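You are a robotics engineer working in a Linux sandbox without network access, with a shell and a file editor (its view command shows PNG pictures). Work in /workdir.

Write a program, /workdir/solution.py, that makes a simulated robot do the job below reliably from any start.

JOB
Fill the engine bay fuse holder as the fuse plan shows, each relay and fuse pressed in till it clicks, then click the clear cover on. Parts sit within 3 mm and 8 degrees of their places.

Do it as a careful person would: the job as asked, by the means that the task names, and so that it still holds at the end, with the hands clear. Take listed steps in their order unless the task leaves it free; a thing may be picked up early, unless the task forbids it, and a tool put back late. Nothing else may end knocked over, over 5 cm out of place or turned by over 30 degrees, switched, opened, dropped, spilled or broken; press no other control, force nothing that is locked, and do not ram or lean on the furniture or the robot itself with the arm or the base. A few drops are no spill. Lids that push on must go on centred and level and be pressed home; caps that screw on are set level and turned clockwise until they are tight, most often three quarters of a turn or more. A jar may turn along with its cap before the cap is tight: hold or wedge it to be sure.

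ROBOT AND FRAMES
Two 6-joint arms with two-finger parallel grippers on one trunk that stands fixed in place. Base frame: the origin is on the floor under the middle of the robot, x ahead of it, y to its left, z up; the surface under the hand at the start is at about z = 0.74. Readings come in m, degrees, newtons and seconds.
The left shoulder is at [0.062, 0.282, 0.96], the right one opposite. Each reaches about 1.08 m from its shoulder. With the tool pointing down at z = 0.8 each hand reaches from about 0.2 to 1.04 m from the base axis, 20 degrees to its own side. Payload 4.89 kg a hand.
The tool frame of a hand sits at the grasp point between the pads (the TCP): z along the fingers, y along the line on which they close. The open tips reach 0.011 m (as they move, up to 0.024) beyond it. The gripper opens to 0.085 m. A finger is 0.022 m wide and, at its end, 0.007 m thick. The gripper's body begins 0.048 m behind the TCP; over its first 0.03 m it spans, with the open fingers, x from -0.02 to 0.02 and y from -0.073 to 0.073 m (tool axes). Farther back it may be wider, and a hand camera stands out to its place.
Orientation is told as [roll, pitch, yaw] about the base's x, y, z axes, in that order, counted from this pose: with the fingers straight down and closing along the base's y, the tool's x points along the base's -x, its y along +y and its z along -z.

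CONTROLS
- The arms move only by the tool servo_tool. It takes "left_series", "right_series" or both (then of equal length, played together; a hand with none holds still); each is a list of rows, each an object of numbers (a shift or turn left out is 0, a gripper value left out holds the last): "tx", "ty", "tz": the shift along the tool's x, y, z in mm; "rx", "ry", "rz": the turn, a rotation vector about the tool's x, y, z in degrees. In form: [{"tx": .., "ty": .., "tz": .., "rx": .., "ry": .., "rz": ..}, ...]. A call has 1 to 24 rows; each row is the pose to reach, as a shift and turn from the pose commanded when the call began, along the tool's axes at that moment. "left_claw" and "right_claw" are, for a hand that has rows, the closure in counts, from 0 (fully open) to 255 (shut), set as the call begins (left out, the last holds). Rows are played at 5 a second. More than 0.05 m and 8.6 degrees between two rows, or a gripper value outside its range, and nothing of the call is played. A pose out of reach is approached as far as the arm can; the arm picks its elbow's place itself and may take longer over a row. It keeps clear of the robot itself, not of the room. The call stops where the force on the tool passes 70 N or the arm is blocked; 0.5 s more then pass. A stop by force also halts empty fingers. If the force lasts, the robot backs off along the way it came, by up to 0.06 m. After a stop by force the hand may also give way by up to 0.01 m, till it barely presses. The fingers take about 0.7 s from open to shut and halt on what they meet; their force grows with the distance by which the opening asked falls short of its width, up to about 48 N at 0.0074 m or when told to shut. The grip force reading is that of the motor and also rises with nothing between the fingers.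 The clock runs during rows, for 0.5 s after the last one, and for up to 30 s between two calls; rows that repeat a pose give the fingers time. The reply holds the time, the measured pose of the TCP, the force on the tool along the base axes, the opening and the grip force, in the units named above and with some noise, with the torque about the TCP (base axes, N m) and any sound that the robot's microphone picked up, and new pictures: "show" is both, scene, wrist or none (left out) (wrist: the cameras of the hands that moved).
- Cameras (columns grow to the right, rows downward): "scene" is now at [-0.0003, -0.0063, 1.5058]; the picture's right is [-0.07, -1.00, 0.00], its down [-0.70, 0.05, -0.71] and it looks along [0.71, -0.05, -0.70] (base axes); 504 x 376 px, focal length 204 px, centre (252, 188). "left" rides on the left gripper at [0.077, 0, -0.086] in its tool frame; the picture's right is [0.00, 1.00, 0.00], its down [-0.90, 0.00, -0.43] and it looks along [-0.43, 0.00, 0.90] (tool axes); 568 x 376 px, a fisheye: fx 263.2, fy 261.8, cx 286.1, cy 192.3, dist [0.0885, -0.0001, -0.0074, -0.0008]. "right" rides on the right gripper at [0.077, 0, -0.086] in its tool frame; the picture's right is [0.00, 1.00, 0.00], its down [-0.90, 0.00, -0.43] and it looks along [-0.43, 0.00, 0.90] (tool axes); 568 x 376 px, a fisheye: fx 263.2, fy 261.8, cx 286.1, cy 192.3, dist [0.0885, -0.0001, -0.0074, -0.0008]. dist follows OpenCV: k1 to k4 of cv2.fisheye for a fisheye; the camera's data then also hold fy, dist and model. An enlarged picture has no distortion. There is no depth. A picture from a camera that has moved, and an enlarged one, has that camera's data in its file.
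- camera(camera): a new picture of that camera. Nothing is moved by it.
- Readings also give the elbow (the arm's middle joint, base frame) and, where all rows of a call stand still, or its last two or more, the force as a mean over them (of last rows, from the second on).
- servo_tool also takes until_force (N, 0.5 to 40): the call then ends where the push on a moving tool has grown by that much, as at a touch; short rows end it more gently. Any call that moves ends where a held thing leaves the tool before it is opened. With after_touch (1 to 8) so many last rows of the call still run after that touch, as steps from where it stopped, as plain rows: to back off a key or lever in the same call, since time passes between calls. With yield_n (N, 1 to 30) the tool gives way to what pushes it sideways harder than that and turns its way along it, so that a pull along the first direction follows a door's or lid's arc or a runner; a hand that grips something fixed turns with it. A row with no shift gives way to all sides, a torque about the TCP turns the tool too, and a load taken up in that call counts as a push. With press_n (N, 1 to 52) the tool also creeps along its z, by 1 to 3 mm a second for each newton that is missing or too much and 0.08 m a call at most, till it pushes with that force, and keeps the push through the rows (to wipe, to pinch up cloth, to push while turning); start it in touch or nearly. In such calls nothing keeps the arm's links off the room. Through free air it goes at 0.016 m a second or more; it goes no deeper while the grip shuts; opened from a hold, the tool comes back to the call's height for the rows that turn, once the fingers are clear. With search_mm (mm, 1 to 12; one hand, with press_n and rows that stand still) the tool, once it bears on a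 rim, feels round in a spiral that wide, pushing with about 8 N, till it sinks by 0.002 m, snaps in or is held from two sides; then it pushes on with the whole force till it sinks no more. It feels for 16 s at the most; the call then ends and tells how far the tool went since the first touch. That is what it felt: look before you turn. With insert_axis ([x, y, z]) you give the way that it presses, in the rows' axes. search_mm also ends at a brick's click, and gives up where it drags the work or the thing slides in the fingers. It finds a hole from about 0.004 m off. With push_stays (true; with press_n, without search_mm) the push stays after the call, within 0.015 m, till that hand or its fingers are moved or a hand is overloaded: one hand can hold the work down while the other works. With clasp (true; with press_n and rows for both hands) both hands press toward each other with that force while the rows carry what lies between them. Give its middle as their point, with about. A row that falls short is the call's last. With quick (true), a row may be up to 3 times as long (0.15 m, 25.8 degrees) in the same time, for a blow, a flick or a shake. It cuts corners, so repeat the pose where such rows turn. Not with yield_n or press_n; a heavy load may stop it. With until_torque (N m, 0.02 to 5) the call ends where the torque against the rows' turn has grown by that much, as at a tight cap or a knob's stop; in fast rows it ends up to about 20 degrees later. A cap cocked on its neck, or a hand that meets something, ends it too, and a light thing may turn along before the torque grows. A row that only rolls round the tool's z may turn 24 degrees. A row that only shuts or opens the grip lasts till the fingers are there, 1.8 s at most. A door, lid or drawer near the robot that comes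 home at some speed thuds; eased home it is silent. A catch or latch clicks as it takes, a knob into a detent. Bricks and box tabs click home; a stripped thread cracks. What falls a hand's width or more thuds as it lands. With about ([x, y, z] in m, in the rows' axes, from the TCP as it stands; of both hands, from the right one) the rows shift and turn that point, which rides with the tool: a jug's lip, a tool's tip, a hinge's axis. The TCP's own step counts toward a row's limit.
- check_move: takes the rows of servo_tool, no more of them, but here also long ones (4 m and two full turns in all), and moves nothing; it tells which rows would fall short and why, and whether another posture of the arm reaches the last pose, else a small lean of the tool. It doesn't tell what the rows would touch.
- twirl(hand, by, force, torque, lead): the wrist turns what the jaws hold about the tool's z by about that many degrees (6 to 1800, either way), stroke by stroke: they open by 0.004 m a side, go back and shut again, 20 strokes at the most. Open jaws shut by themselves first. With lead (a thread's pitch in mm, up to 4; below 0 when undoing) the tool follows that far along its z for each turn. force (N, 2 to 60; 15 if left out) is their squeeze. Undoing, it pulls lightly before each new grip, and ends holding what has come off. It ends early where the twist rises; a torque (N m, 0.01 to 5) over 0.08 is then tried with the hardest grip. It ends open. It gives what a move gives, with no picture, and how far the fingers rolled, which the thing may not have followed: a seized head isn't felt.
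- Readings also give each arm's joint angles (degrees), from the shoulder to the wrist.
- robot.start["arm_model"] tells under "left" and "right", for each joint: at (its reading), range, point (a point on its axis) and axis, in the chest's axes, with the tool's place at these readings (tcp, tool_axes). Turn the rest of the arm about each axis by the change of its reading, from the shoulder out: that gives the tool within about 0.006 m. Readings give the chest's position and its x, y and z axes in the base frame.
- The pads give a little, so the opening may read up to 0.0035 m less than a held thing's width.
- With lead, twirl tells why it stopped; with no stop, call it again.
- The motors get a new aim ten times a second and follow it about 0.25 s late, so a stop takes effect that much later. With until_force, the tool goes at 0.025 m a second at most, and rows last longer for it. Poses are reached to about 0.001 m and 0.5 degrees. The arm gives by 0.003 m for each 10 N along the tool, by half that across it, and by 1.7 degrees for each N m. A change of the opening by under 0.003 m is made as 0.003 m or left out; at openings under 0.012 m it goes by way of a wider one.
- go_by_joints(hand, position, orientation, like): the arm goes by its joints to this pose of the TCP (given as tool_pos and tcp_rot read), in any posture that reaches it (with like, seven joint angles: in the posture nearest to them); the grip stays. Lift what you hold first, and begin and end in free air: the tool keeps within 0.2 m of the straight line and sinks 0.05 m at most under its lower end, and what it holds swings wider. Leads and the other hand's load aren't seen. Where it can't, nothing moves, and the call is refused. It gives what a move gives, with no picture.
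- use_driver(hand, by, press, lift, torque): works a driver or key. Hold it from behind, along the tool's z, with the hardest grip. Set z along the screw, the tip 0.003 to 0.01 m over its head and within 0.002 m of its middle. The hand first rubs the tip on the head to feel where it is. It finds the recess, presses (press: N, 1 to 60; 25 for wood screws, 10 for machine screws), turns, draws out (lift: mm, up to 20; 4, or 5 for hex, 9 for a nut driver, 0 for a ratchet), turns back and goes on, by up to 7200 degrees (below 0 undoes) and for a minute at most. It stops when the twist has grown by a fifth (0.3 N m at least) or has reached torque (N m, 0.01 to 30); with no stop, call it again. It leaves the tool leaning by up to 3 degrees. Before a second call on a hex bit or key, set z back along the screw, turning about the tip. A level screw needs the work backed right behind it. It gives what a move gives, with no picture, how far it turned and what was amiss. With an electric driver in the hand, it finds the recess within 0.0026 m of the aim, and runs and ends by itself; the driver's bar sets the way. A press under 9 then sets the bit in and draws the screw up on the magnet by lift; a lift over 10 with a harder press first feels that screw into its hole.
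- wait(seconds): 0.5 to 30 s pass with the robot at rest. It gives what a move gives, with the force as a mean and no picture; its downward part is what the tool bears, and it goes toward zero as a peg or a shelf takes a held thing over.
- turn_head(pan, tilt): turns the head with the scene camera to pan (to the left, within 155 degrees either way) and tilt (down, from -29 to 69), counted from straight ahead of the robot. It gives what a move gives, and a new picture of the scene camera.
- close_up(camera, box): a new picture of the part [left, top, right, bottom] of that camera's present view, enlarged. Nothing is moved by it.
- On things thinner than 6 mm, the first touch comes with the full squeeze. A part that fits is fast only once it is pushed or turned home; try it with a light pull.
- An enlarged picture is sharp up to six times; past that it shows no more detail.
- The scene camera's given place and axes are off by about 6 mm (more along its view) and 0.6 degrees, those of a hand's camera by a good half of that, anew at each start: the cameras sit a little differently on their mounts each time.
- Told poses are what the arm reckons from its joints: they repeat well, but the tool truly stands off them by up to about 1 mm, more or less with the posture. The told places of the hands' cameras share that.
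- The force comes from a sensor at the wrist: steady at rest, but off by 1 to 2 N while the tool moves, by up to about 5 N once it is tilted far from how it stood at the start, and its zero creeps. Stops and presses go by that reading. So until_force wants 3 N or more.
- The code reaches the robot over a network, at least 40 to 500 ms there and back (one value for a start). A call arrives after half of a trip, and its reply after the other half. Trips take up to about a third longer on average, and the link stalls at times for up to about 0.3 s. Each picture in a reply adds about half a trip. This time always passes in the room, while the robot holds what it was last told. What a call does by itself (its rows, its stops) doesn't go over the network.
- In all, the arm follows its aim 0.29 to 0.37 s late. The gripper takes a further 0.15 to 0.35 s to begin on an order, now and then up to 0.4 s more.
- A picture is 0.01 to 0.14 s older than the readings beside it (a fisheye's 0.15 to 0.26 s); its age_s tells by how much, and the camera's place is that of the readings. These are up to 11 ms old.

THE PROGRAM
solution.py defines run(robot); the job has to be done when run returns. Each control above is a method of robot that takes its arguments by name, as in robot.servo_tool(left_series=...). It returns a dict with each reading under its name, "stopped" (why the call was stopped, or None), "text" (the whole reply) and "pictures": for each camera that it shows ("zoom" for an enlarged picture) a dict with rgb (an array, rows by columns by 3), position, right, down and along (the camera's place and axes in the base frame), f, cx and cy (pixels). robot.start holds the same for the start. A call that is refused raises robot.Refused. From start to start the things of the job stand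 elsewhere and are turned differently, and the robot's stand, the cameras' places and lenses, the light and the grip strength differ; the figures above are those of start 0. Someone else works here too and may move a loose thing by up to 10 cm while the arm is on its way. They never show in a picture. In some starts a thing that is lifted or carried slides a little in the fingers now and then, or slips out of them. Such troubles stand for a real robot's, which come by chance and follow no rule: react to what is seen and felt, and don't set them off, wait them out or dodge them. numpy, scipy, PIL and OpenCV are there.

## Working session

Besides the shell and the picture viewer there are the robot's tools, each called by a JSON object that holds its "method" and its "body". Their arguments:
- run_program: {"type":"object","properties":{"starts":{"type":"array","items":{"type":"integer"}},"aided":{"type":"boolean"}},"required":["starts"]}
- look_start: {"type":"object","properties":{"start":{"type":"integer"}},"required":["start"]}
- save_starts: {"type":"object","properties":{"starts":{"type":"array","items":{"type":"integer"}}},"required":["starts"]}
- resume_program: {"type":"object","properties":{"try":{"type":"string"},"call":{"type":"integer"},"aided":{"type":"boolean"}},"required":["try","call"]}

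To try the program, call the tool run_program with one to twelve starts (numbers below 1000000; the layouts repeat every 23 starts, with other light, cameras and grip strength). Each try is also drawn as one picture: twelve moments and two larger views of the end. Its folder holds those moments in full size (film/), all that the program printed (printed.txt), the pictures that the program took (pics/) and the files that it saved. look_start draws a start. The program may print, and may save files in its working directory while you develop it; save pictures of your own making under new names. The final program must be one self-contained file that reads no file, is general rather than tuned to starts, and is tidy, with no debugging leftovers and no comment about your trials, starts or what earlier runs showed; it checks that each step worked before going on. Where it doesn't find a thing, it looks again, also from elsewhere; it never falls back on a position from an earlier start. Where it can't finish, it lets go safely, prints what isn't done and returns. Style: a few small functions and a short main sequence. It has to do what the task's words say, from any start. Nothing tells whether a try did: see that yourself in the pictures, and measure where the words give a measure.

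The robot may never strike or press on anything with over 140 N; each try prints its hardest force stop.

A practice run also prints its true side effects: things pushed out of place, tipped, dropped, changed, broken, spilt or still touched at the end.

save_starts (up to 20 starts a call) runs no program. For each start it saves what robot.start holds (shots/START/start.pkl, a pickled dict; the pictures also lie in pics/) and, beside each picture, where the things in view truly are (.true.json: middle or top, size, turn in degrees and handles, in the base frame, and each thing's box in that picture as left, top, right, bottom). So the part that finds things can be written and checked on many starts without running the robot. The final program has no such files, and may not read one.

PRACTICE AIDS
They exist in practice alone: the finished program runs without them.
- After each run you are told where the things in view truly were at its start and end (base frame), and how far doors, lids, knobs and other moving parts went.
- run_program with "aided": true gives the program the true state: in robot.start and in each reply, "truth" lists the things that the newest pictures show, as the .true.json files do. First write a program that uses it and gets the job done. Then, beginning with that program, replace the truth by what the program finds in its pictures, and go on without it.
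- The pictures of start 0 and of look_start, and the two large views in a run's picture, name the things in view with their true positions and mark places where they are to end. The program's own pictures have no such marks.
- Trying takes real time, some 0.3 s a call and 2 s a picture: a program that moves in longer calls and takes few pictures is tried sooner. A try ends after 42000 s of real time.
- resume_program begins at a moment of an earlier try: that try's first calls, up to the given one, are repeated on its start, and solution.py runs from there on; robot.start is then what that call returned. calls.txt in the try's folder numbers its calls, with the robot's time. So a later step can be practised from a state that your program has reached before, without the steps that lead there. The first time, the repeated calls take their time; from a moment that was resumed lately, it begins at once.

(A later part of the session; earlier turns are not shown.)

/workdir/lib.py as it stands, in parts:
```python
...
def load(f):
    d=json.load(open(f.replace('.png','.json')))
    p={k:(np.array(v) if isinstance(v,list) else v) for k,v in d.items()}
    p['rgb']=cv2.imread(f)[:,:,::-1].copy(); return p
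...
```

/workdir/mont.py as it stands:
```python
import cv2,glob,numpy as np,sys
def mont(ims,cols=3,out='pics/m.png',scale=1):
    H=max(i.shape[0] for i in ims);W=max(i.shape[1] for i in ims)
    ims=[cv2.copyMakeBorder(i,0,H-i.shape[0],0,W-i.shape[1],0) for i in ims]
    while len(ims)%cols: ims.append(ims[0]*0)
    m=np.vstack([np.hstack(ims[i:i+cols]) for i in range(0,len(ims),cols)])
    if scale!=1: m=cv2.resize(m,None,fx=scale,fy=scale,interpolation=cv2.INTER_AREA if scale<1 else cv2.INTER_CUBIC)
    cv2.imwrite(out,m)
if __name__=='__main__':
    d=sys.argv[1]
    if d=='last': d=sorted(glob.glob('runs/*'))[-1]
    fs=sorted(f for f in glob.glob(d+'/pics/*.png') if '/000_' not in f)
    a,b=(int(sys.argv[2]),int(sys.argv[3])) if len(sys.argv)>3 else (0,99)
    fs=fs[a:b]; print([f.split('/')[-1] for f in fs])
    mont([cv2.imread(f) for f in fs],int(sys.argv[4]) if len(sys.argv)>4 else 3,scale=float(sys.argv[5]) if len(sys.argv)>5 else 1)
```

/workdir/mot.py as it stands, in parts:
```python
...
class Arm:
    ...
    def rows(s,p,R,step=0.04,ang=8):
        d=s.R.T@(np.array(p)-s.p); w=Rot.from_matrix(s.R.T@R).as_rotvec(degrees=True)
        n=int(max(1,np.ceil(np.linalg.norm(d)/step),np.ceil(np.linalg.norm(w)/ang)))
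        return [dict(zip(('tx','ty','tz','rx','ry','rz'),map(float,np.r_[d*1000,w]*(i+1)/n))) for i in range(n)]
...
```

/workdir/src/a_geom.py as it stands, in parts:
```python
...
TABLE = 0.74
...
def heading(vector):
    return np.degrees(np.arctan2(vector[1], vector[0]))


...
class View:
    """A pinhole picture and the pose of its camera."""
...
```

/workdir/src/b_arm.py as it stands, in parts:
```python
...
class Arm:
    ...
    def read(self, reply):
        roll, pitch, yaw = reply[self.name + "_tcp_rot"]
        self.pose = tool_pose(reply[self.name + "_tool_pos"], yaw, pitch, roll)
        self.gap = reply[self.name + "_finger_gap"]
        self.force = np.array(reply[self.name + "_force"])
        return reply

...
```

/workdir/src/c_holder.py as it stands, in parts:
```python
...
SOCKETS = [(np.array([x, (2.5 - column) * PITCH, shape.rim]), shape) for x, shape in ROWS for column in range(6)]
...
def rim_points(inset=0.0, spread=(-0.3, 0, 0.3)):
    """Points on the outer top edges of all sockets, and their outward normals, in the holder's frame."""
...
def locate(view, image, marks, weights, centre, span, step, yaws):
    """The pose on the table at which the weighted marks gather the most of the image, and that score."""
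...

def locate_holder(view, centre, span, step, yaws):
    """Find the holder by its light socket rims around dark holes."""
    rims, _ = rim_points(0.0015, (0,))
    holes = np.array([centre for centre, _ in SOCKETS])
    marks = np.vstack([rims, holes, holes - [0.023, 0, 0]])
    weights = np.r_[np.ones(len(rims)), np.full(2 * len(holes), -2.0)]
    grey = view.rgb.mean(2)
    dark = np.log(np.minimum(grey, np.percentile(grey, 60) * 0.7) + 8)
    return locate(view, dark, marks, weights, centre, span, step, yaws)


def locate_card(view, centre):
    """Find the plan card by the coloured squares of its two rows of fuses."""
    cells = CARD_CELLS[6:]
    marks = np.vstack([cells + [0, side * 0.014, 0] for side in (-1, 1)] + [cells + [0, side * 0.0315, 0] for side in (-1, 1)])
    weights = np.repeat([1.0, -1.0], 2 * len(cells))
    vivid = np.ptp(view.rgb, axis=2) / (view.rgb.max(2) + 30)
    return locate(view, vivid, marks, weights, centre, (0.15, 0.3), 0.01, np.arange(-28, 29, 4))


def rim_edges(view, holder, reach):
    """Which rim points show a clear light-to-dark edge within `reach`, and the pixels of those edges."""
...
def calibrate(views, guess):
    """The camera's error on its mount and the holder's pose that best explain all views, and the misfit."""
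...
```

View /workdir/pics/m.png

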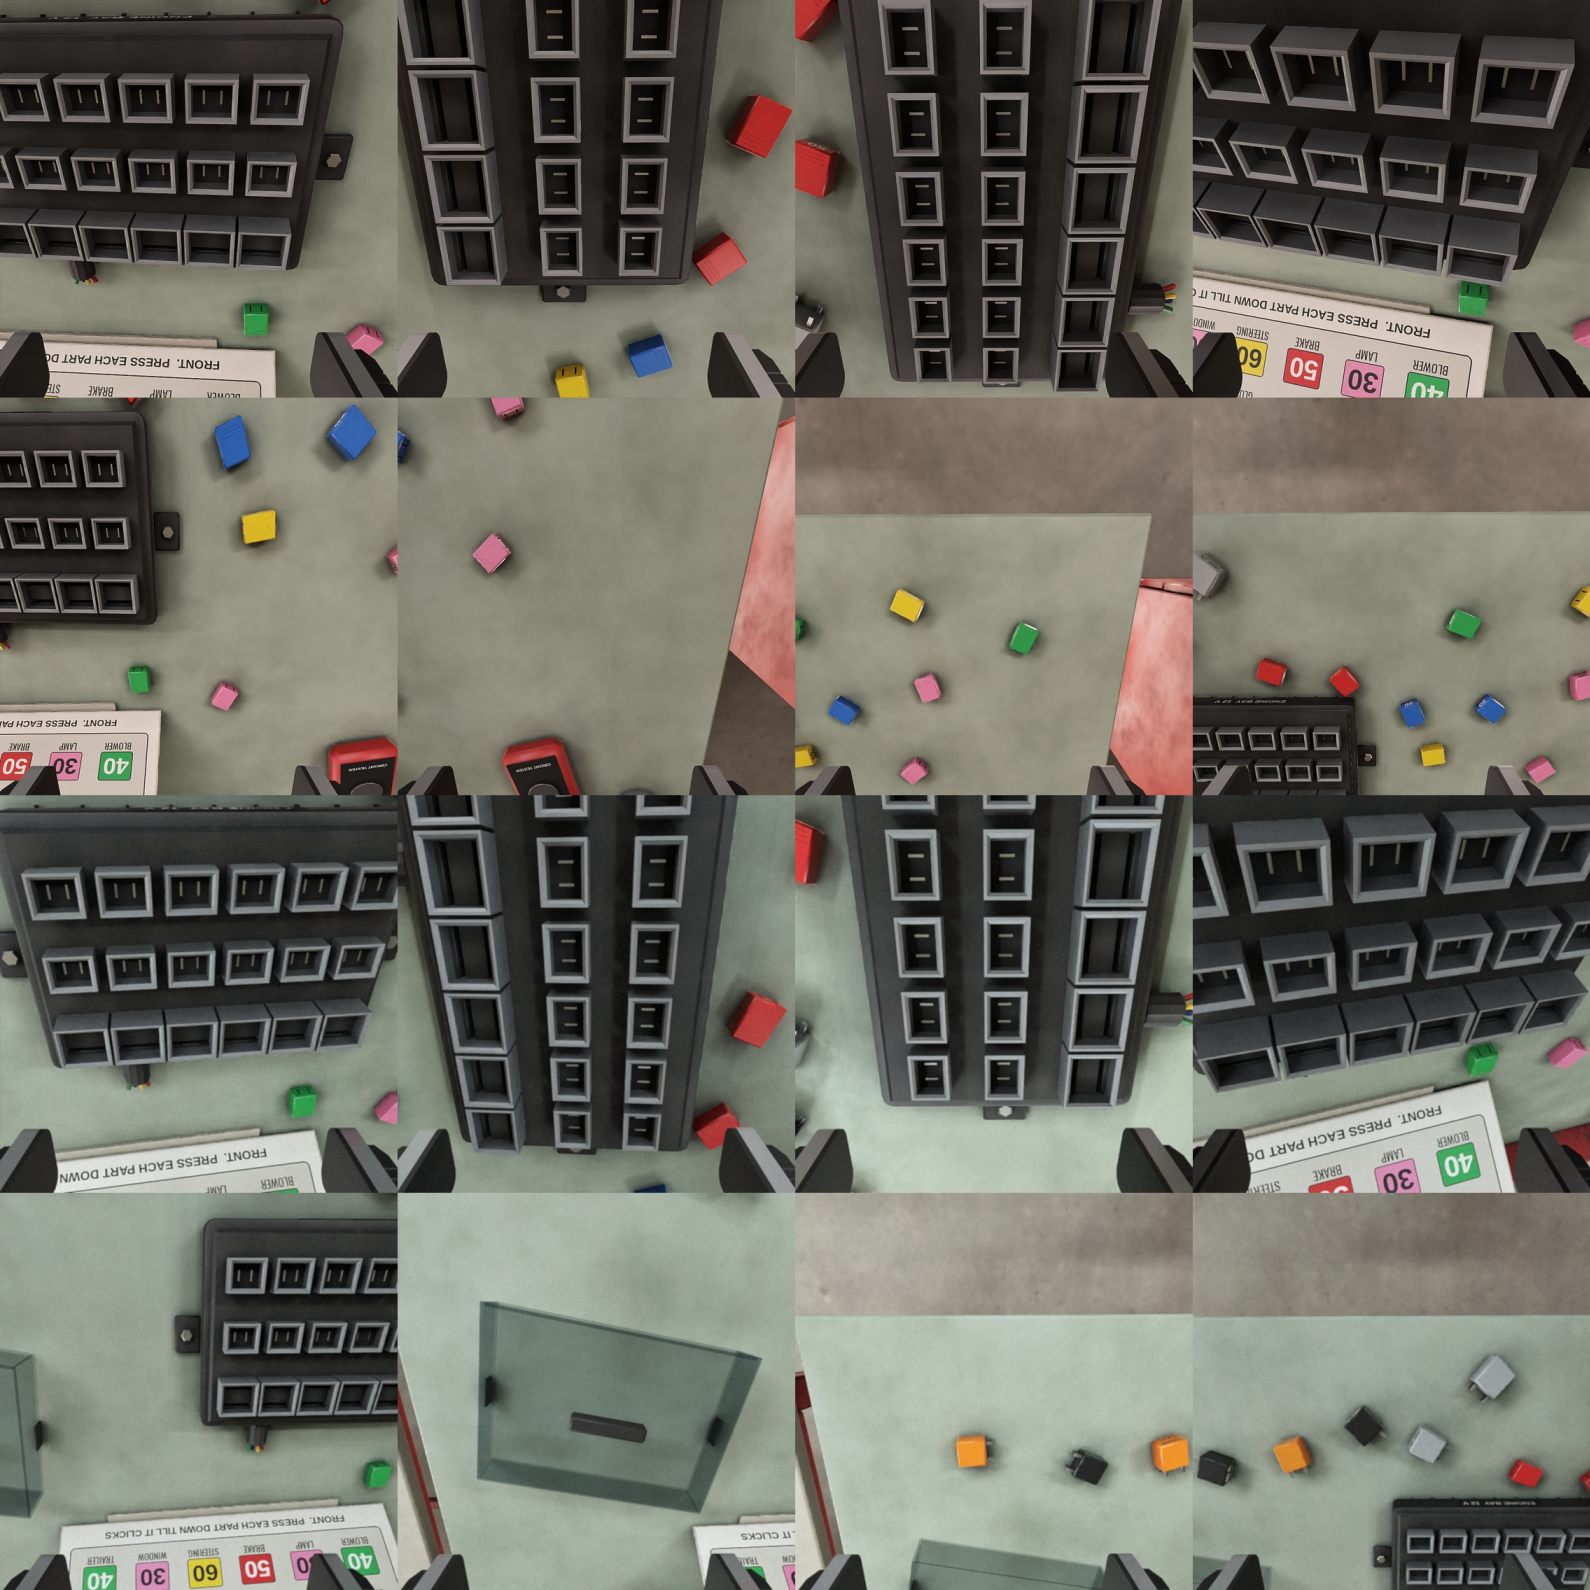

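```bash
cd /workdir; python3 - <<'E'
s=open('src/c_holder.py').read()
a=s.index('def locate_holder'); b=s.index('def locate_card')
s=s[:a]+'''def locate_holder(view, centre, span, step, yaws):
    """Find the holder by its light socket rims, with dark holes within them and dark lanes between the rows."""
    rims, _ = rim_points(0.0015)
    holes = [centre + [x, y, 0] for centre, _ in SOCKETS for x in (-0.003, 0.003) for y in (-0.007, 0.007)]
    lanes = [(x, y, 0.044) for x in (-0.066, -0.024, 0.02) for y in np.linspace(-0.105, 0.105, 36)]
    ends = [(x, side * y, 0.03) for y in (0.115, 0.14) for side in (-1, 1) for x in np.linspace(-0.07, 0.07, 9)]
    weights = np.r_[np.ones(len(rims)), np.full(len(holes) + len(lanes), -1.2), np.repeat([-0.6, 0.6], len(ends) // 2)]
    grey = view.rgb.mean(2)
    brightness = np.log(np.minimum(grey, np.percentile(grey, 90) * 0.6) + 8)
    return locate(view, brightness, np.vstack([rims, holes, lanes, ends]), weights, centre, span, step, yaws)


'''+s[b:]
open('src/c_holder.py','w').write(s)
E
cat > dev.py <<'E'
import glob,pickle,sys,time,os
src=''.join(open(f).read() for f in sorted(glob.glob('/workdir/src/[a-w]_*.py')))
exec(compile(src,'sol','exec'))
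from mont import mont
def V(d):
    v=View.__new__(View); v.__dict__.update(d); v.rgb=v.rgb.astype(np.float32); return v
def outs(pat): return [(f.split('/')[-2],pickle.load(open(f,'rb'))) for f in sorted(glob.glob(f'/workdir/runs/{pat}/out.pkl'))]
E
cat > t_cal.py <<'E'
from dev import *
for n,o in outs(sys.argv[1]):
    t=time.time()
    H,s=locate_holder(V(o['scene']),np.array([0.87,0.03,TABLE]),(0.12,0.3),0.005,np.arange(-12,13,3))
    print(n,H[:2,3].round(3),round(heading(H[:,0]),1),round(s,3),round(time.time()-t,1))
    for a,(vs,m,h) in o['cal'].items():
        vs=[V(v) for v in vs]; t=time.time()
        for v in vs: v.pose=v.told
        m,hh,e=calibrate(vs,H)
        print('  ',a[0],(m[:3,3]*1000).round(1),Rotation.from_matrix(m[:3,:3]).as_rotvec(degrees=True).round(2),hh[:3,3].round(4),round(heading(hh[:,0]),2),round(e*1000,2),[len(rim_edges(v,hh,0.0012)[0]) for v in vs],round(time.time()-t,1))
E
python3 t_cal.py '011*'; grep -i reach runs/011_start0/printed.txt
```

```text
011_start0 [ 0.854 -0.062] 0.1 0.277 1.4
   l [ 1.  -1.9 -3.8] [ 0.17 -0.12 -0.11] [ 0.8644 -0.0706  0.7417] -0.01 0.24 [92, 82, 72, 70] 0.6
   r [ 0.1  0.7 -1.5] [0.31 0.26 0.02] [ 0.8636 -0.0702  0.7411] 0.05 0.33 [88, 121, 79, 60] 0.6
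011_start1 [0.853 0.04 ] 0.8 0.299 1.3
   l [-27.9  13.4  38.8] [  4.48  24.93 -41.14] [0.8887 0.0543 0.7098] 48.13 inf [60, 55, 72, 10] 0.6
   r [ 2.1  4.9 -0.9] [ 0.59 -0.23 -0.01] [0.863  0.0302 0.7407] 0.12 0.41 [94, 94, 88, 70] 0.6
```

```bash
cd /workdir && ls && ls runs && wc -l src/* && cat src/a_geom.py src/b_arm.py
```

```text
body.py
cal0.npy
dev.py
fit_holder.py
lib.py
mont.py
mot.py
pics
runs
shots
show_truth.py
solution.py
src
start0
t_cal.py
002_start1
003_start0
004_start0
005_start0
006_start0
007_start0
008_start0
009_start0
010_start0
011_start0
011_start1
  130 src/a_geom.py
  105 src/b_arm.py
  120 src/c_holder.py
   32 src/x_collect.py
  387 total
"""Fill the engine bay fuse holder as its plan shows, then click the cover on.

Every part is brought upright on the table by one or two regrips, taken across its
thickness, and pressed into its socket until it clicks. Poses are 4 x 4 matrices in
the base frame; lengths are in metres and angles in degrees.
"""
import itertools
from dataclasses import dataclass

import cv2
import numpy as np
from scipy.ndimage import map_coordinates
from scipy.optimize import least_squares, minimize
from scipy.spatial.transform import Rotation

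TABLE = 0.74
UP = np.array([0.0, 0.0, 1.0])
FLIP = np.diag([-1.0, 1.0, -1.0, 1.0])
CORNERS = np.array(list(itertools.product((-1, 1), repeat=3)))


# ---------------------------------------------------------------- geometry

def frame(p=(0, 0, 0), yaw=0, pitch=0, roll=0):
    (cr, cp, cy), (sr, sp, sy) = (f(np.radians([roll, pitch, yaw])) for f in (np.cos, np.sin))
    return np.array([[cy * cp, cy * sp * sr - sy * cr, cy * sp * cr + sy * sr, p[0]],
                     [sy * cp, sy * sp * sr + cy * cr, sy * sp * cr - cy * sr, p[1]],
                     [-sp, cp * sr, cp * cr, p[2]],
                     [0, 0, 0, 1.0]])


def inverse(pose):
    return np.linalg.inv(pose)


def apply(pose, points):
    return np.asarray(points) @ pose[:3, :3].T + pose[:3, 3]


def raised(pose, height):
    return frame((0, 0, height)) @ pose


def heading(vector):
    return np.degrees(np.arctan2(vector[1], vector[0]))


def distance(a, b):
    return np.linalg.norm(a[:3, 3] - b[:3, 3])


def angle(a, b):
    return np.degrees(np.arccos(np.clip((np.sum(a[:3, :3] * b[:3, :3]) - 1) / 2, -1, 1)))


def nudge(v):
    """The small pose change given by a shift and a rotation vector in radians."""
    pose = frame(v[:3])
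    pose[:3, :3] = Rotation.from_rotvec(v[3:]).as_matrix()
    return pose


def box(x, y, z):
    """A box from its ranges, as the matrix that maps the cube of side 2 onto it."""
    ranges = np.array([x, y, z], float)
    return frame(ranges.mean(1)) @ np.diag([*np.abs(ranges[:, 1] - ranges[:, 0]) / 2, 1])


def clearance(these, those, enough=0.02):
    """The least gap between two sets of boxes by separating axes, up to `enough`."""
    a, b = np.reshape(these, (-1, 4, 4)), np.reshape(those, (-1, 4, 4))
    reach = [np.abs(s[:, :3, :3]).sum(2) for s in (a, b)]
    apart = np.abs(a[:, None, :3, 3] - b[None, :, :3, 3]) - reach[0][:, None] - reach[1][None]
    i, j = np.nonzero(apart.max(2) < enough)
    if not len(i):
        return enough
    ea, eb = a[i, :3, :3].transpose(0, 2, 1), b[j, :3, :3].transpose(0, 2, 1)
    edges = np.concatenate([ea, eb], 1)
    axes = np.concatenate([edges, np.cross(ea[:, :, None], eb[:, None]).reshape(-1, 9, 3)], 1)
    axes /= np.linalg.norm(axes, axis=2, keepdims=True) + 1e-12
    gap = np.abs(np.einsum("nij,nj->ni", axes, a[i, :3, 3] - b[j, :3, 3]))
    gap -= np.abs(axes @ edges.transpose(0, 2, 1)).sum(2)
    return min(enough, gap.max(1).min())


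# ---------------------------------------------------------------- pictures

class View:
    """A pinhole picture and the pose of its camera."""

    def __init__(self, picture, mount=np.eye(4)):
        self.rgb = np.asarray(picture["rgb"], np.float32)
        self.f, self.centre = picture["f"], np.array([picture["cx"], picture["cy"]]) - 0.5
        axes = np.stack([picture[k] for k in ("right", "down", "along")], 1)
        self.told = frame(picture["position"])
        self.told[:3, :3] = Rotation.from_matrix(axes).as_matrix()
        self.pose = self.told @ mount

    def project(self, points):
        local = (np.asarray(points) - self.pose[:3, 3]) @ self.pose[:3, :3]
        return self.centre + self.f * local[..., :2] / np.maximum(local[..., 2:], 1e-3)

    def on_level(self, pixels, z):
        """Where the rays through these pixels meet the height z."""
        xy = (np.asarray(pixels) - self.centre) / self.f
        rays = np.concatenate([xy, np.ones_like(xy[..., :1])], -1) @ self.pose[:3, :3].T
        return self.pose[:3, 3] + rays * ((z - self.pose[2, 3]) / rays[..., 2])[..., None]

    def sample(self, image, points, outside=np.nan):
        """The values of an image of this view at points in space."""
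        where = np.moveaxis(self.project(points)[..., ::-1], -1, 0)
        layers = np.moveaxis(np.atleast_3d(image), -1, 0)
        values = np.stack([map_coordinates(c, where, order=1, cval=outside) for c in layers], -1)
        return values if image.ndim == 3 else values[..., 0]


def zoom(robot, camera, wide, points, mount=np.eye(4)):
    """An enlarged view of the points; `wide` is the camera's present whole picture."""
    local = apply(inverse(View(wide, mount).pose), points)
    off_axis = np.linalg.norm(local[:, :2], axis=1, keepdims=True) + 1e-9
    spread = off_axis / np.maximum(local[:, 2:], 1e-3)
    if "dist" in wide:
        theta = np.arctan2(off_axis, local[:, 2:])
        spread = theta * (1 + sum(k * theta ** (2 * i + 2) for i, k in enumerate(wide["dist"])))
    pixels = [wide["cx"], wide["cy"]] + wide["f"] * spread * local[:, :2] / off_axis
    size = np.array(wide["rgb"].shape[1::-1])
    low, high = np.clip(pixels.min(0), 0, size - 40), np.clip(pixels.max(0), 40, size)
    reply = robot.close_up(camera=camera, box=[int(v) for v in (*low, *high)])
    return View(reply["pictures"]["zoom"], mount)


# ---------------------------------------------------------------- the arms

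TIP = 0.0237
FINGER = 0.011
SHOULDER = np.array([0.06, 0.42, 0.96])
UPPER_ARM, FOREARM, WRIST_OFFSET, WRIST_LINK, HAND_LENGTH = 0.425, 0.392, 0.134, 0.1, 0.242
STRETCH_LIMIT, TWIST_LIMIT = 0.810, 170
CAMERA = np.array([0.077, 0.0, -0.086])


def tool_pose(p, yaw=0, pitch=0, roll=0):
    return frame(p, yaw, pitch, roll) @ FLIP


def hand_boxes(gap):
    """The fingers at this opening, the gripper's body, its plug and the camera, in the tool frame."""
    tip = np.interp(gap, [0.02, 0.035, 0.052, 0.085], [0.024, 0.0232, 0.0205, 0.011])
    boxes = [box((-0.02, 0.02), (-0.073, 0.073), (-0.1, -0.048)),
             box((-0.04, 0.04), (-0.04, 0.04), (-0.2, -0.092)),
             box((-0.06, -0.035), (-0.015, 0.015), (-0.125, -0.083)),
             frame(CAMERA, pitch=-25.5) @ box((-0.015, 0.015), (-0.015, 0.015), (-0.03, 0.003))]
    for side in (-1, 1):
        for half, thick, start, end in ((FINGER, 0.007, 0, 0.007), (FINGER, 0.014, 0.006, 0.036),
                                        (0.015, 0.027, 0.035, 0.055), (0.02, 0.038, 0.053, 0.075)):
            boxes.append(box((-half, half), (side * gap / 2, side * (gap / 2 + thick)), (tip - end, tip - start)))
    return np.array(boxes)


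class Blocked(Exception):
    """A move could not be planned or was stopped."""


class Arm:
    def __init__(self, robot, name):
        self.robot, self.name = robot, name
        self.side = 1 if name == "left" else -1
        self.shoulder = SHOULDER * [1, self.side, 1]
        self.wide = robot.start["pictures"][name]
        self.mount = np.eye(4)
        self.read(robot.start)
        self.aim = self.pose
        self.lens = inverse(self.pose) @ View(self.wide).told

    def read(self, reply):
        roll, pitch, yaw = reply[self.name + "_tcp_rot"]
        self.pose = tool_pose(reply[self.name + "_tool_pos"], yaw, pitch, roll)
        self.gap = reply[self.name + "_finger_gap"]
        self.force = np.array(reply[self.name + "_force"])
        return reply

    def posture(self, poses):
        """For tool poses: the stretch of the arm, the last joint's angle, the arm's azimuth and both wrist joints."""
        along = poses[..., :3, 2]
        wrist = poses[..., :3, 3] - HAND_LENGTH * along
        out = wrist - self.shoulder
        radius = np.maximum(np.hypot(out[..., 0], out[..., 1]), 0.2)
        azimuth = np.arctan2(out[..., 1], out[..., 0]) + self.side * np.arcsin(WRIST_OFFSET / radius)
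        across = np.stack([-np.sin(azimuth), np.cos(azimuth), 0 * azimuth], -1)
        link = np.cross(along, across)
        link /= np.linalg.norm(link, axis=-1, keepdims=True)
        inner = wrist - WRIST_LINK * link
        stretch = np.linalg.norm(inner + self.side * WRIST_OFFSET * across - self.shoulder, axis=-1)
        twist = np.degrees(np.arctan2(-np.sum(link * poses[..., :3, 1], -1), -np.sum(link * poses[..., :3, 0], -1)))
        return stretch, twist, np.degrees(azimuth), np.stack([wrist, inner], -2)

    def reaches(self, poses):
        stretch, twist, _, joints = self.posture(np.asarray(poses))
        return bool(np.all((stretch < STRETCH_LIMIT) & (stretch > 0.33) & (np.abs(twist) < TWIST_LIMIT))
                    and joints[..., 2].min() > TABLE + 0.11)

    def line(self, start, end, step=0.04, turn=8):
        """Poses on the straight way to `end`, turning the way that the last joint allows."""
        ends = []
        for pose in (start, end):
            roll, pitch, yaw = Rotation.from_matrix((pose @ FLIP)[:3, :3]).as_euler("xyz", degrees=True)
            _, twist, azimuth, _ = self.posture(pose)
            ends.append(np.array([*pose[:3, 3], yaw + 360 * round((azimuth + twist - yaw) / 360), pitch, roll]))
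        change = ends[1] - ends[0]
        count = int(max(np.linalg.norm(change[:3]) / step, np.linalg.norm(change[3:]) / turn)) + 1
        return [tool_pose(v[:3], *v[3:]) for v in ends[0] + np.outer(np.arange(1, count + 1) / count, change)]

    def play(self, poses, gap=None, **options):
        """Send the tool through the poses, setting the opening first if one is given."""
        if gap is not None:
            options[self.name + "_claw"] = int(np.clip((0.087 - gap) / 0.000346, 0, 255)) if gap else 255
        for first in range(0, len(poses), 24):
            chunk, rows = poses[first:first + 24], []
            for pose in chunk:
                local = inverse(self.aim) @ pose
                values = [*local[:3, 3] * 1000, *Rotation.from_matrix(local[:3, :3]).as_rotvec(degrees=True)]
                rows.append(dict(zip(("tx", "ty", "tz", "rx", "ry", "rz"), np.round(values, 3).tolist())))
            reply = self.read(self.robot.servo_tool(**{self.name + "_series": rows}, **options))
            cut_short = reply["stopped"] or "press_n" in options or distance(self.pose, chunk[-1]) > 0.02
            self.aim = self.pose if cut_short else chunk[-1]
            if cut_short:
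                break
        return reply

    def look(self, points):
        """An enlarged view of these points from where the hand is."""
        camera = self.pose @ self.lens
        wide = dict(self.wide, position=camera[:3, 3], right=camera[:3, 0], down=camera[:3, 1], along=camera[:3, 2])
        return zoom(self.robot, self.name, wide, points, self.mount)
```

```bash
cd /workdir && cat src/c_holder.py src/x_collect.py dev.py t_cal.py mont.py
```

```text
# ---------------------------------------------------------------- the holder and its plan

@dataclass(frozen=True)
class Shape:
    """A part upright in its own frame: x across its width, y across its thickness, z to its label."""
    size: tuple
    pins: float
    rim: float
    depth: float


FUSE = Shape((0.022, 0.016, 0.028), pins=0.0, rim=0.0466, depth=0.0106)
RELAY = Shape((0.028, 0.024, 0.038), pins=0.009, rim=0.053, depth=0.02)
ROWS = ((0.048, RELAY), (-0.002, FUSE), (-0.046, FUSE))
PITCH, SOCKET_WALL = 0.0364, 0.0035
SOCKETS = [(np.array([x, (2.5 - column) * PITCH, shape.rim]), shape) for x, shape in ROWS for column in range(6)]
CARD_LEAN = frame((0, 0, 0.006), pitch=30)
CARD_CELLS = apply(CARD_LEAN, [(0, (2.5 - column) * 0.063, up) for up in (0.218, 0.1365, 0.0725) for column in range(6)])


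def rim_points(inset=0.0, spread=(-0.3, 0, 0.3)):
    """Points on the outer top edges of all sockets, and their outward normals, in the holder's frame."""
    points, normals = [], []
    for (centre, shape), (axis, sign), along in itertools.product(SOCKETS, ((0, -1), (0, 1), (1, -1), (1, 1)), spread):
        outer = np.array(shape.size[1::-1]) + 2 * SOCKET_WALL
        normals.append(sign * np.eye(3)[axis])
        points.append(centre + normals[-1] * (outer[axis] / 2 - inset) + np.eye(3)[1 - axis] * along * outer[1 - axis])
    return np.array(points), np.array(normals)


def locate(view, image, marks, weights, centre, span, step, yaws):
    """The pose on the table at which the weighted marks gather the most of the image, and that score."""
    blurred = cv2.GaussianBlur(image, (0, 0), 0.4 * step * view.f / np.linalg.norm(view.pose[:3, 3] - centre))

    def score(places, yaw):
        values = view.sample(blurred, places[..., None, :] + apply(frame(yaw=yaw), marks))
        return np.nansum((values - np.nanmean(blurred)) * weights, -1) / np.abs(weights).sum()

    xs, ys = (np.arange(-s, s + step / 2, step) for s in span)
    places = centre + np.array([(x, y, 0) for x in xs for y in ys])
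    scores = np.array([score(places, yaw) for yaw in yaws])
    turn, place = np.unravel_index(scores.argmax(), scores.shape)

    def moved(v):
        return places[place] + [v[0] * step, v[1] * step, 0], yaws[turn] + 2 * v[2]

    best = minimize(lambda v: -score(*moved(v)), np.zeros(3), method="Nelder-Mead",
                    options=dict(initial_simplex=np.vstack([np.zeros(3), np.eye(3) / 2]), xatol=0.02))
    return frame(*moved(best.x)), -best.fun


def locate_holder(view, centre, span, step, yaws):
    """Find the holder by its light socket rims, with dark holes within them and dark lanes between the rows."""
    rims, _ = rim_points(0.0015)
    holes = [centre + [x, y, 0] for centre, _ in SOCKETS for x in (-0.003, 0.003) for y in (-0.007, 0.007)]
    lanes = [(x, y, 0.044) for x in (-0.066, -0.024, 0.02) for y in np.linspace(-0.105, 0.105, 36)]
    ends = [(x, side * y, 0.03) for y in (0.115, 0.14) for side in (-1, 1) for x in np.linspace(-0.07, 0.07, 9)]
    weights = np.r_[np.ones(len(rims)), np.full(len(holes) + len(lanes), -1.2), np.repeat([-0.6, 0.6], len(ends) // 2)]
    grey = view.rgb.mean(2)
    brightness = np.log(np.minimum(grey, np.percentile(grey, 90) * 0.6) + 8)
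    return locate(view, brightness, np.vstack([rims, holes, lanes, ends]), weights, centre, span, step, yaws)


def locate_card(view, centre):
    """Find the plan card by the coloured squares of its two rows of fuses."""
    cells = CARD_CELLS[6:]
    marks = np.vstack([cells + [0, side * 0.014, 0] for side in (-1, 1)] + [cells + [0, side * 0.0315, 0] for side in (-1, 1)])
    weights = np.repeat([1.0, -1.0], 2 * len(cells))
    vivid = np.ptp(view.rgb, axis=2) / (view.rgb.max(2) + 30)
    return locate(view, vivid, marks, weights, centre, (0.15, 0.3), 0.01, np.arange(-28, 29, 4))


def rim_edges(view, holder, reach):
    """Which rim points show a clear light-to-dark edge within `reach`, and the pixels of those edges."""
    points, normals = rim_points()
    points, normals = apply(holder, points), normals @ holder[:3, :3].T
    offsets = np.linspace(-reach, reach, 31)
    probes = points[:, None] + normals[:, None] * offsets[:, None]
    grey = np.log(cv2.GaussianBlur(view.rgb.mean(2), (0, 0), 0.8) + 10)
    drop = np.nan_to_num(-np.gradient(view.sample(grey, probes), offsets * 1000, axis=1))
    best = drop.argmax(1)
    faces_away = np.sum((view.pose[:3, 3] - points) * normals, 1) < 0
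    seen = np.flatnonzero(faces_away & (drop.max(1) > 0.35) & (best > 0) & (best < len(offsets) - 1))
    return seen, view.project(probes[seen, best[seen]])


def calibrate(views, guess):
    """The camera's error on its mount and the holder's pose that best explain all views, and the misfit."""
    points, normals = rim_points()

    def unpack(v):
        return nudge(v[:6] / 1000), guess @ frame(v[6:9] / 1000, v[9] / 10)

    def misfit(v):
        mount, holder = unpack(v)
        errors = []
        for view, (seen, pixels) in zip(views, edges):
            view.pose = view.told @ mount
            found = apply(inverse(holder), view.on_level(pixels, holder[2, 3] + points[seen, 2]))
            errors.append(1000 * np.sum((found - points[seen]) * normals[seen], 1))
        return np.concatenate(errors + [v[:6] * [0.3, 0.3, 0.3, 0.15, 0.15, 0.15], v[8:9]])

    yaws = heading(guess[:, 0]) + np.arange(-3, 4, 1.5)
    edges = [rim_edges(view, locate_holder(view, guess[:3, 3], (0.024, 0.024), 0.002, yaws)[0], 0.0015) for view in views]
    v = np.zeros(10)
    for _ in range(3):
        v = least_squares(misfit, v, loss="soft_l1", f_scale=0.3).x
        errors = np.abs(misfit(v))
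        edges = [rim_edges(view, unpack(v)[1], 0.0012) for view in views]
    return (*unpack(v), np.percentile(errors, 75) / 1000 if len(errors) > 60 * len(views) else np.inf)


def viewpoints(arm, target, yaw, reach, leans=range(0, 55, 5)):
    """Tool poses within reach that show the target clear of the fingers from this far, least leaning first."""
    away = heading(target - arm.shoulder)
    poses = [frame(target, away, -lean) @ tool_pose((0, 0, 0), yaw - away) @ frame(-CAMERA - reach * np.array([-0.15, 0, 0.99]))
             for lean in leans]
    return [pose for pose in poses if arm.reaches(pose)]

import pickle
def run(robot):
    arms=[Arm(robot,'left'),Arm(robot,'right')]
    out={'cal':{},'survey':[],'truth':[]}
    def go(a,T):
        r=a.play(a.line(a.aim,T)+[T]); 
        if r['stopped'] or 'reach' in r['text']: print(r['text'][-300:])
    park=lambda a: go(a,tool_pose((0.5,a.side*0.5,1.0)))
    def small(v): v.rgb=v.rgb.astype(np.uint8); return vars(v)
    for a in arms: park(a)
    r=robot.turn_head(pan=0,tilt=36)
    wide=r['pictures']['scene']; out['truth']+=r.get('truth',[])
    v=zoom(robot,'scene',wide,apply(box((0.75,1.15),(-0.35,0.4),(0.74,0.95)),CORNERS))
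    H,s=locate_holder(v,np.array([0.87,0.03,TABLE]),(0.12,0.3),0.005,np.arange(-12,13,3))
    C,s2=locate_card(v,H[:3,3]+[0.18,0,0])
    print(H[:2,3].round(3),round(heading(H[:,0]),1),round(s,3),C[:2,3].round(3),round(heading(C[:,0]),1),round(s2,3))
    out['scene']=small(v); out['H']=H; out['C']=C
    for a in arms:
        views=[]
        for yaw,reach,lean in ((0,0.24,15),(90,0.2,0),(-90,0.2,0),(0,0.17,35)):
            t=apply(H,[0,a.side*0.03,0.047])
            go(a,viewpoints(a,t,yaw,reach,range(lean,55,5))[0])
            views.append(a.look(apply(a.pose@a.lens,[(-.5,-.6,1),(.5,.2,1)])))
        a.mount,hh,e=calibrate(views,H)
        print(a.name,(a.mount[:3,3]*1000).round(1),Rotation.from_matrix(a.mount[:3,:3]).as_rotvec(degrees=True).round(2),hh[:3,3].round(4),round(heading(hh[:,0]),2),round(e*1000,2))
        out['cal'][a.name]=([small(v) for v in views],a.mount,hh)
        for x,y in ((0.08,0.15),(0.08,0.45),(-0.18,0.45),(-0.18,0.15)):
            t=apply(hh,[x,a.side*y,0])
            go(a,viewpoints(a,t,0,0.38)[0])
            out['survey'].append(small(a.look(apply(a.pose@a.lens,[(-.55,-.85,1),(.55,.15,1)]))))
        park(a)
    pickle.dump(out,open('out.pkl','wb'))
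import glob,pickle,sys,time,os
src=''.join(open(f).read() for f in sorted(glob.glob('/workdir/src/[a-w]_*.py')))
exec(compile(src,'sol','exec'))
from mont import mont
def V(d):
    v=View.__new__(View); v.__dict__.update(d); v.rgb=v.rgb.astype(np.float32); return v
def outs(pat): return [(f.split('/')[-2],pickle.load(open(f,'rb'))) for f in sorted(glob.glob(f'/workdir/runs/{pat}/out.pkl'))]
from dev import *
for n,o in outs(sys.argv[1]):
    t=time.time()
    H,s=locate_holder(V(o['scene']),np.array([0.87,0.03,TABLE]),(0.12,0.3),0.005,np.arange(-12,13,3))
    print(n,H[:2,3].round(3),round(heading(H[:,0]),1),round(s,3),round(time.time()-t,1))
    for a,(vs,m,h) in o['cal'].items():
        vs=[V(v) for v in vs]; t=time.time()
        for v in vs: v.pose=v.told
        m,hh,e=calibrate(vs,H)
        print('  ',a[0],(m[:3,3]*1000).round(1),Rotation.from_matrix(m[:3,:3]).as_rotvec(degrees=True).round(2),hh[:3,3].round(4),round(heading(hh[:,0]),2),round(e*1000,2),[len(rim_edges(v,hh,0.0012)[0]) for v in vs],round(time.time()-t,1))
import cv2,glob,numpy as np,sys
def mont(ims,cols=3,out='pics/m.png',scale=1):
    H=max(i.shape[0] for i in ims);W=max(i.shape[1] for i in ims)
    ims=[cv2.copyMakeBorder(i,0,H-i.shape[0],0,W-i.shape[1],0) for i in ims]
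    while len(ims)%cols: ims.append(ims[0]*0)
    m=np.vstack([np.hstack(ims[i:i+cols]) for i in range(0,len(ims),cols)])
    if scale!=1: m=cv2.resize(m,None,fx=scale,fy=scale,interpolation=cv2.INTER_AREA if scale<1 else cv2.INTER_CUBIC)
    cv2.imwrite(out,m)
if __name__=='__main__':
    d=sys.argv[1]
    if d=='last': d=sorted(glob.glob('runs/*'))[-1]
    fs=sorted(f for f in glob.glob(d+'/pics/*.png') if '/000_' not in f)
    a,b=(int(sys.argv[2]),int(sys.argv[3])) if len(sys.argv)>3 else (0,99)
    fs=fs[a:b]; print([f.split('/')[-1] for f in fs])
    mont([cv2.imread(f) for f in fs],int(sys.argv[4]) if len(sys.argv)>4 else 3,scale=float(sys.argv[5]) if len(sys.argv)>5 else 1)
```

View /workdir/start0/pics/000_scene.png

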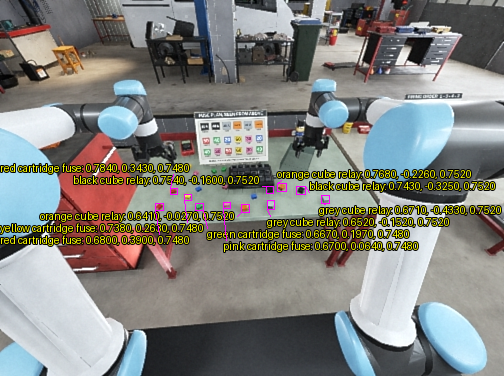

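```bash
cd /workdir && python mont.py runs/011_start1 0 18 5 0.6 && ls runs/011_start1 && tail -c 1500 runs/011_start0/printed.txt; cat runs/011_start0/calls.txt | cut -c1-150 | head -50
```

```text
['003_scene.png', '004_zoom.png', '006_zoom.png', '009_zoom.png', '012_zoom.png', '014_zoom.png', '017_zoom.png', '019_zoom.png', '022_zoom.png', '024_zoom.png', '028_zoom.png', '031_zoom.png', '034_zoom.png', '036_zoom.png', '039_zoom.png', '041_zoom.png', '044_zoom.png', '046_zoom.png']
calls.txt
film
film.png
out.pkl
pics
printed.txt
solution.py
[ 0.865 -0.08 ] -0.4 0.182 [0.986 0.027] 1.6 0.168
nt angles: [-27.7, -5.3, 0.0, 116.4, 111.1, 90.0, -27.7]
right_elbow: [0.029, -0.3958, 1.3829]
left joints allow a turn about the tool's z of: [230.0, -120.0]
chest position: [0.0, 0.0001, 0.96]
chest axes: [[1.0, 0.0, -0.0001], [0.0, 1.0, -0.0001], [0.0001, 0.0001, 1.0]]
head pan, tilt: [0.0, 36.1]
left [ 1.1 -1.9 -3.8] [ 0.17 -0.12 -0.11] [ 0.8644 -0.0706  0.7417] -0.02 0.24
right [ 0.4 -0.6 -0.6] [-0.05  0.14  0.09] [ 0.8394 -0.0704  0.7401] 0.0 inf
1 2.3 s servo_tool
2 4.8 s servo_tool
3 6.0 s turn_head
4 6.2 s close_up
5 11.2 s servo_tool
6 11.3 s close_up
7 14.7 s servo_tool
8 14.8 s close_up
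9 17.2 s servo_tool
10 17.3 s close_up
11 19.5 s servo_tool
12 19.6 s close_up
13 22.0 s servo_tool
14 22.1 s close_up
15 24.6 s servo_tool
16 24.7 s close_up
17 26.9 s servo_tool
18 27.0 s close_up
19 29.6 s servo_tool
20 29.7 s close_up
21 33.1 s servo_tool
22 36.8 s servo_tool
23 36.9 s close_up
24 40.3 s servo_tool
25 40.4 s close_up
26 46.0 s servo_tool
27 46.1 s close_up
28 49.5 s servo_tool
29 49.6 s close_up
30 51.9 s servo_tool
31 52.0 s close_up
32 54.6 s servo_tool
33 54.7 s close_up
34 56.9 s servo_tool
35 57.0 s close_up
36 59.6 s servo_tool
37 59.7 s close_up
38 62.5 s servo_tool
```

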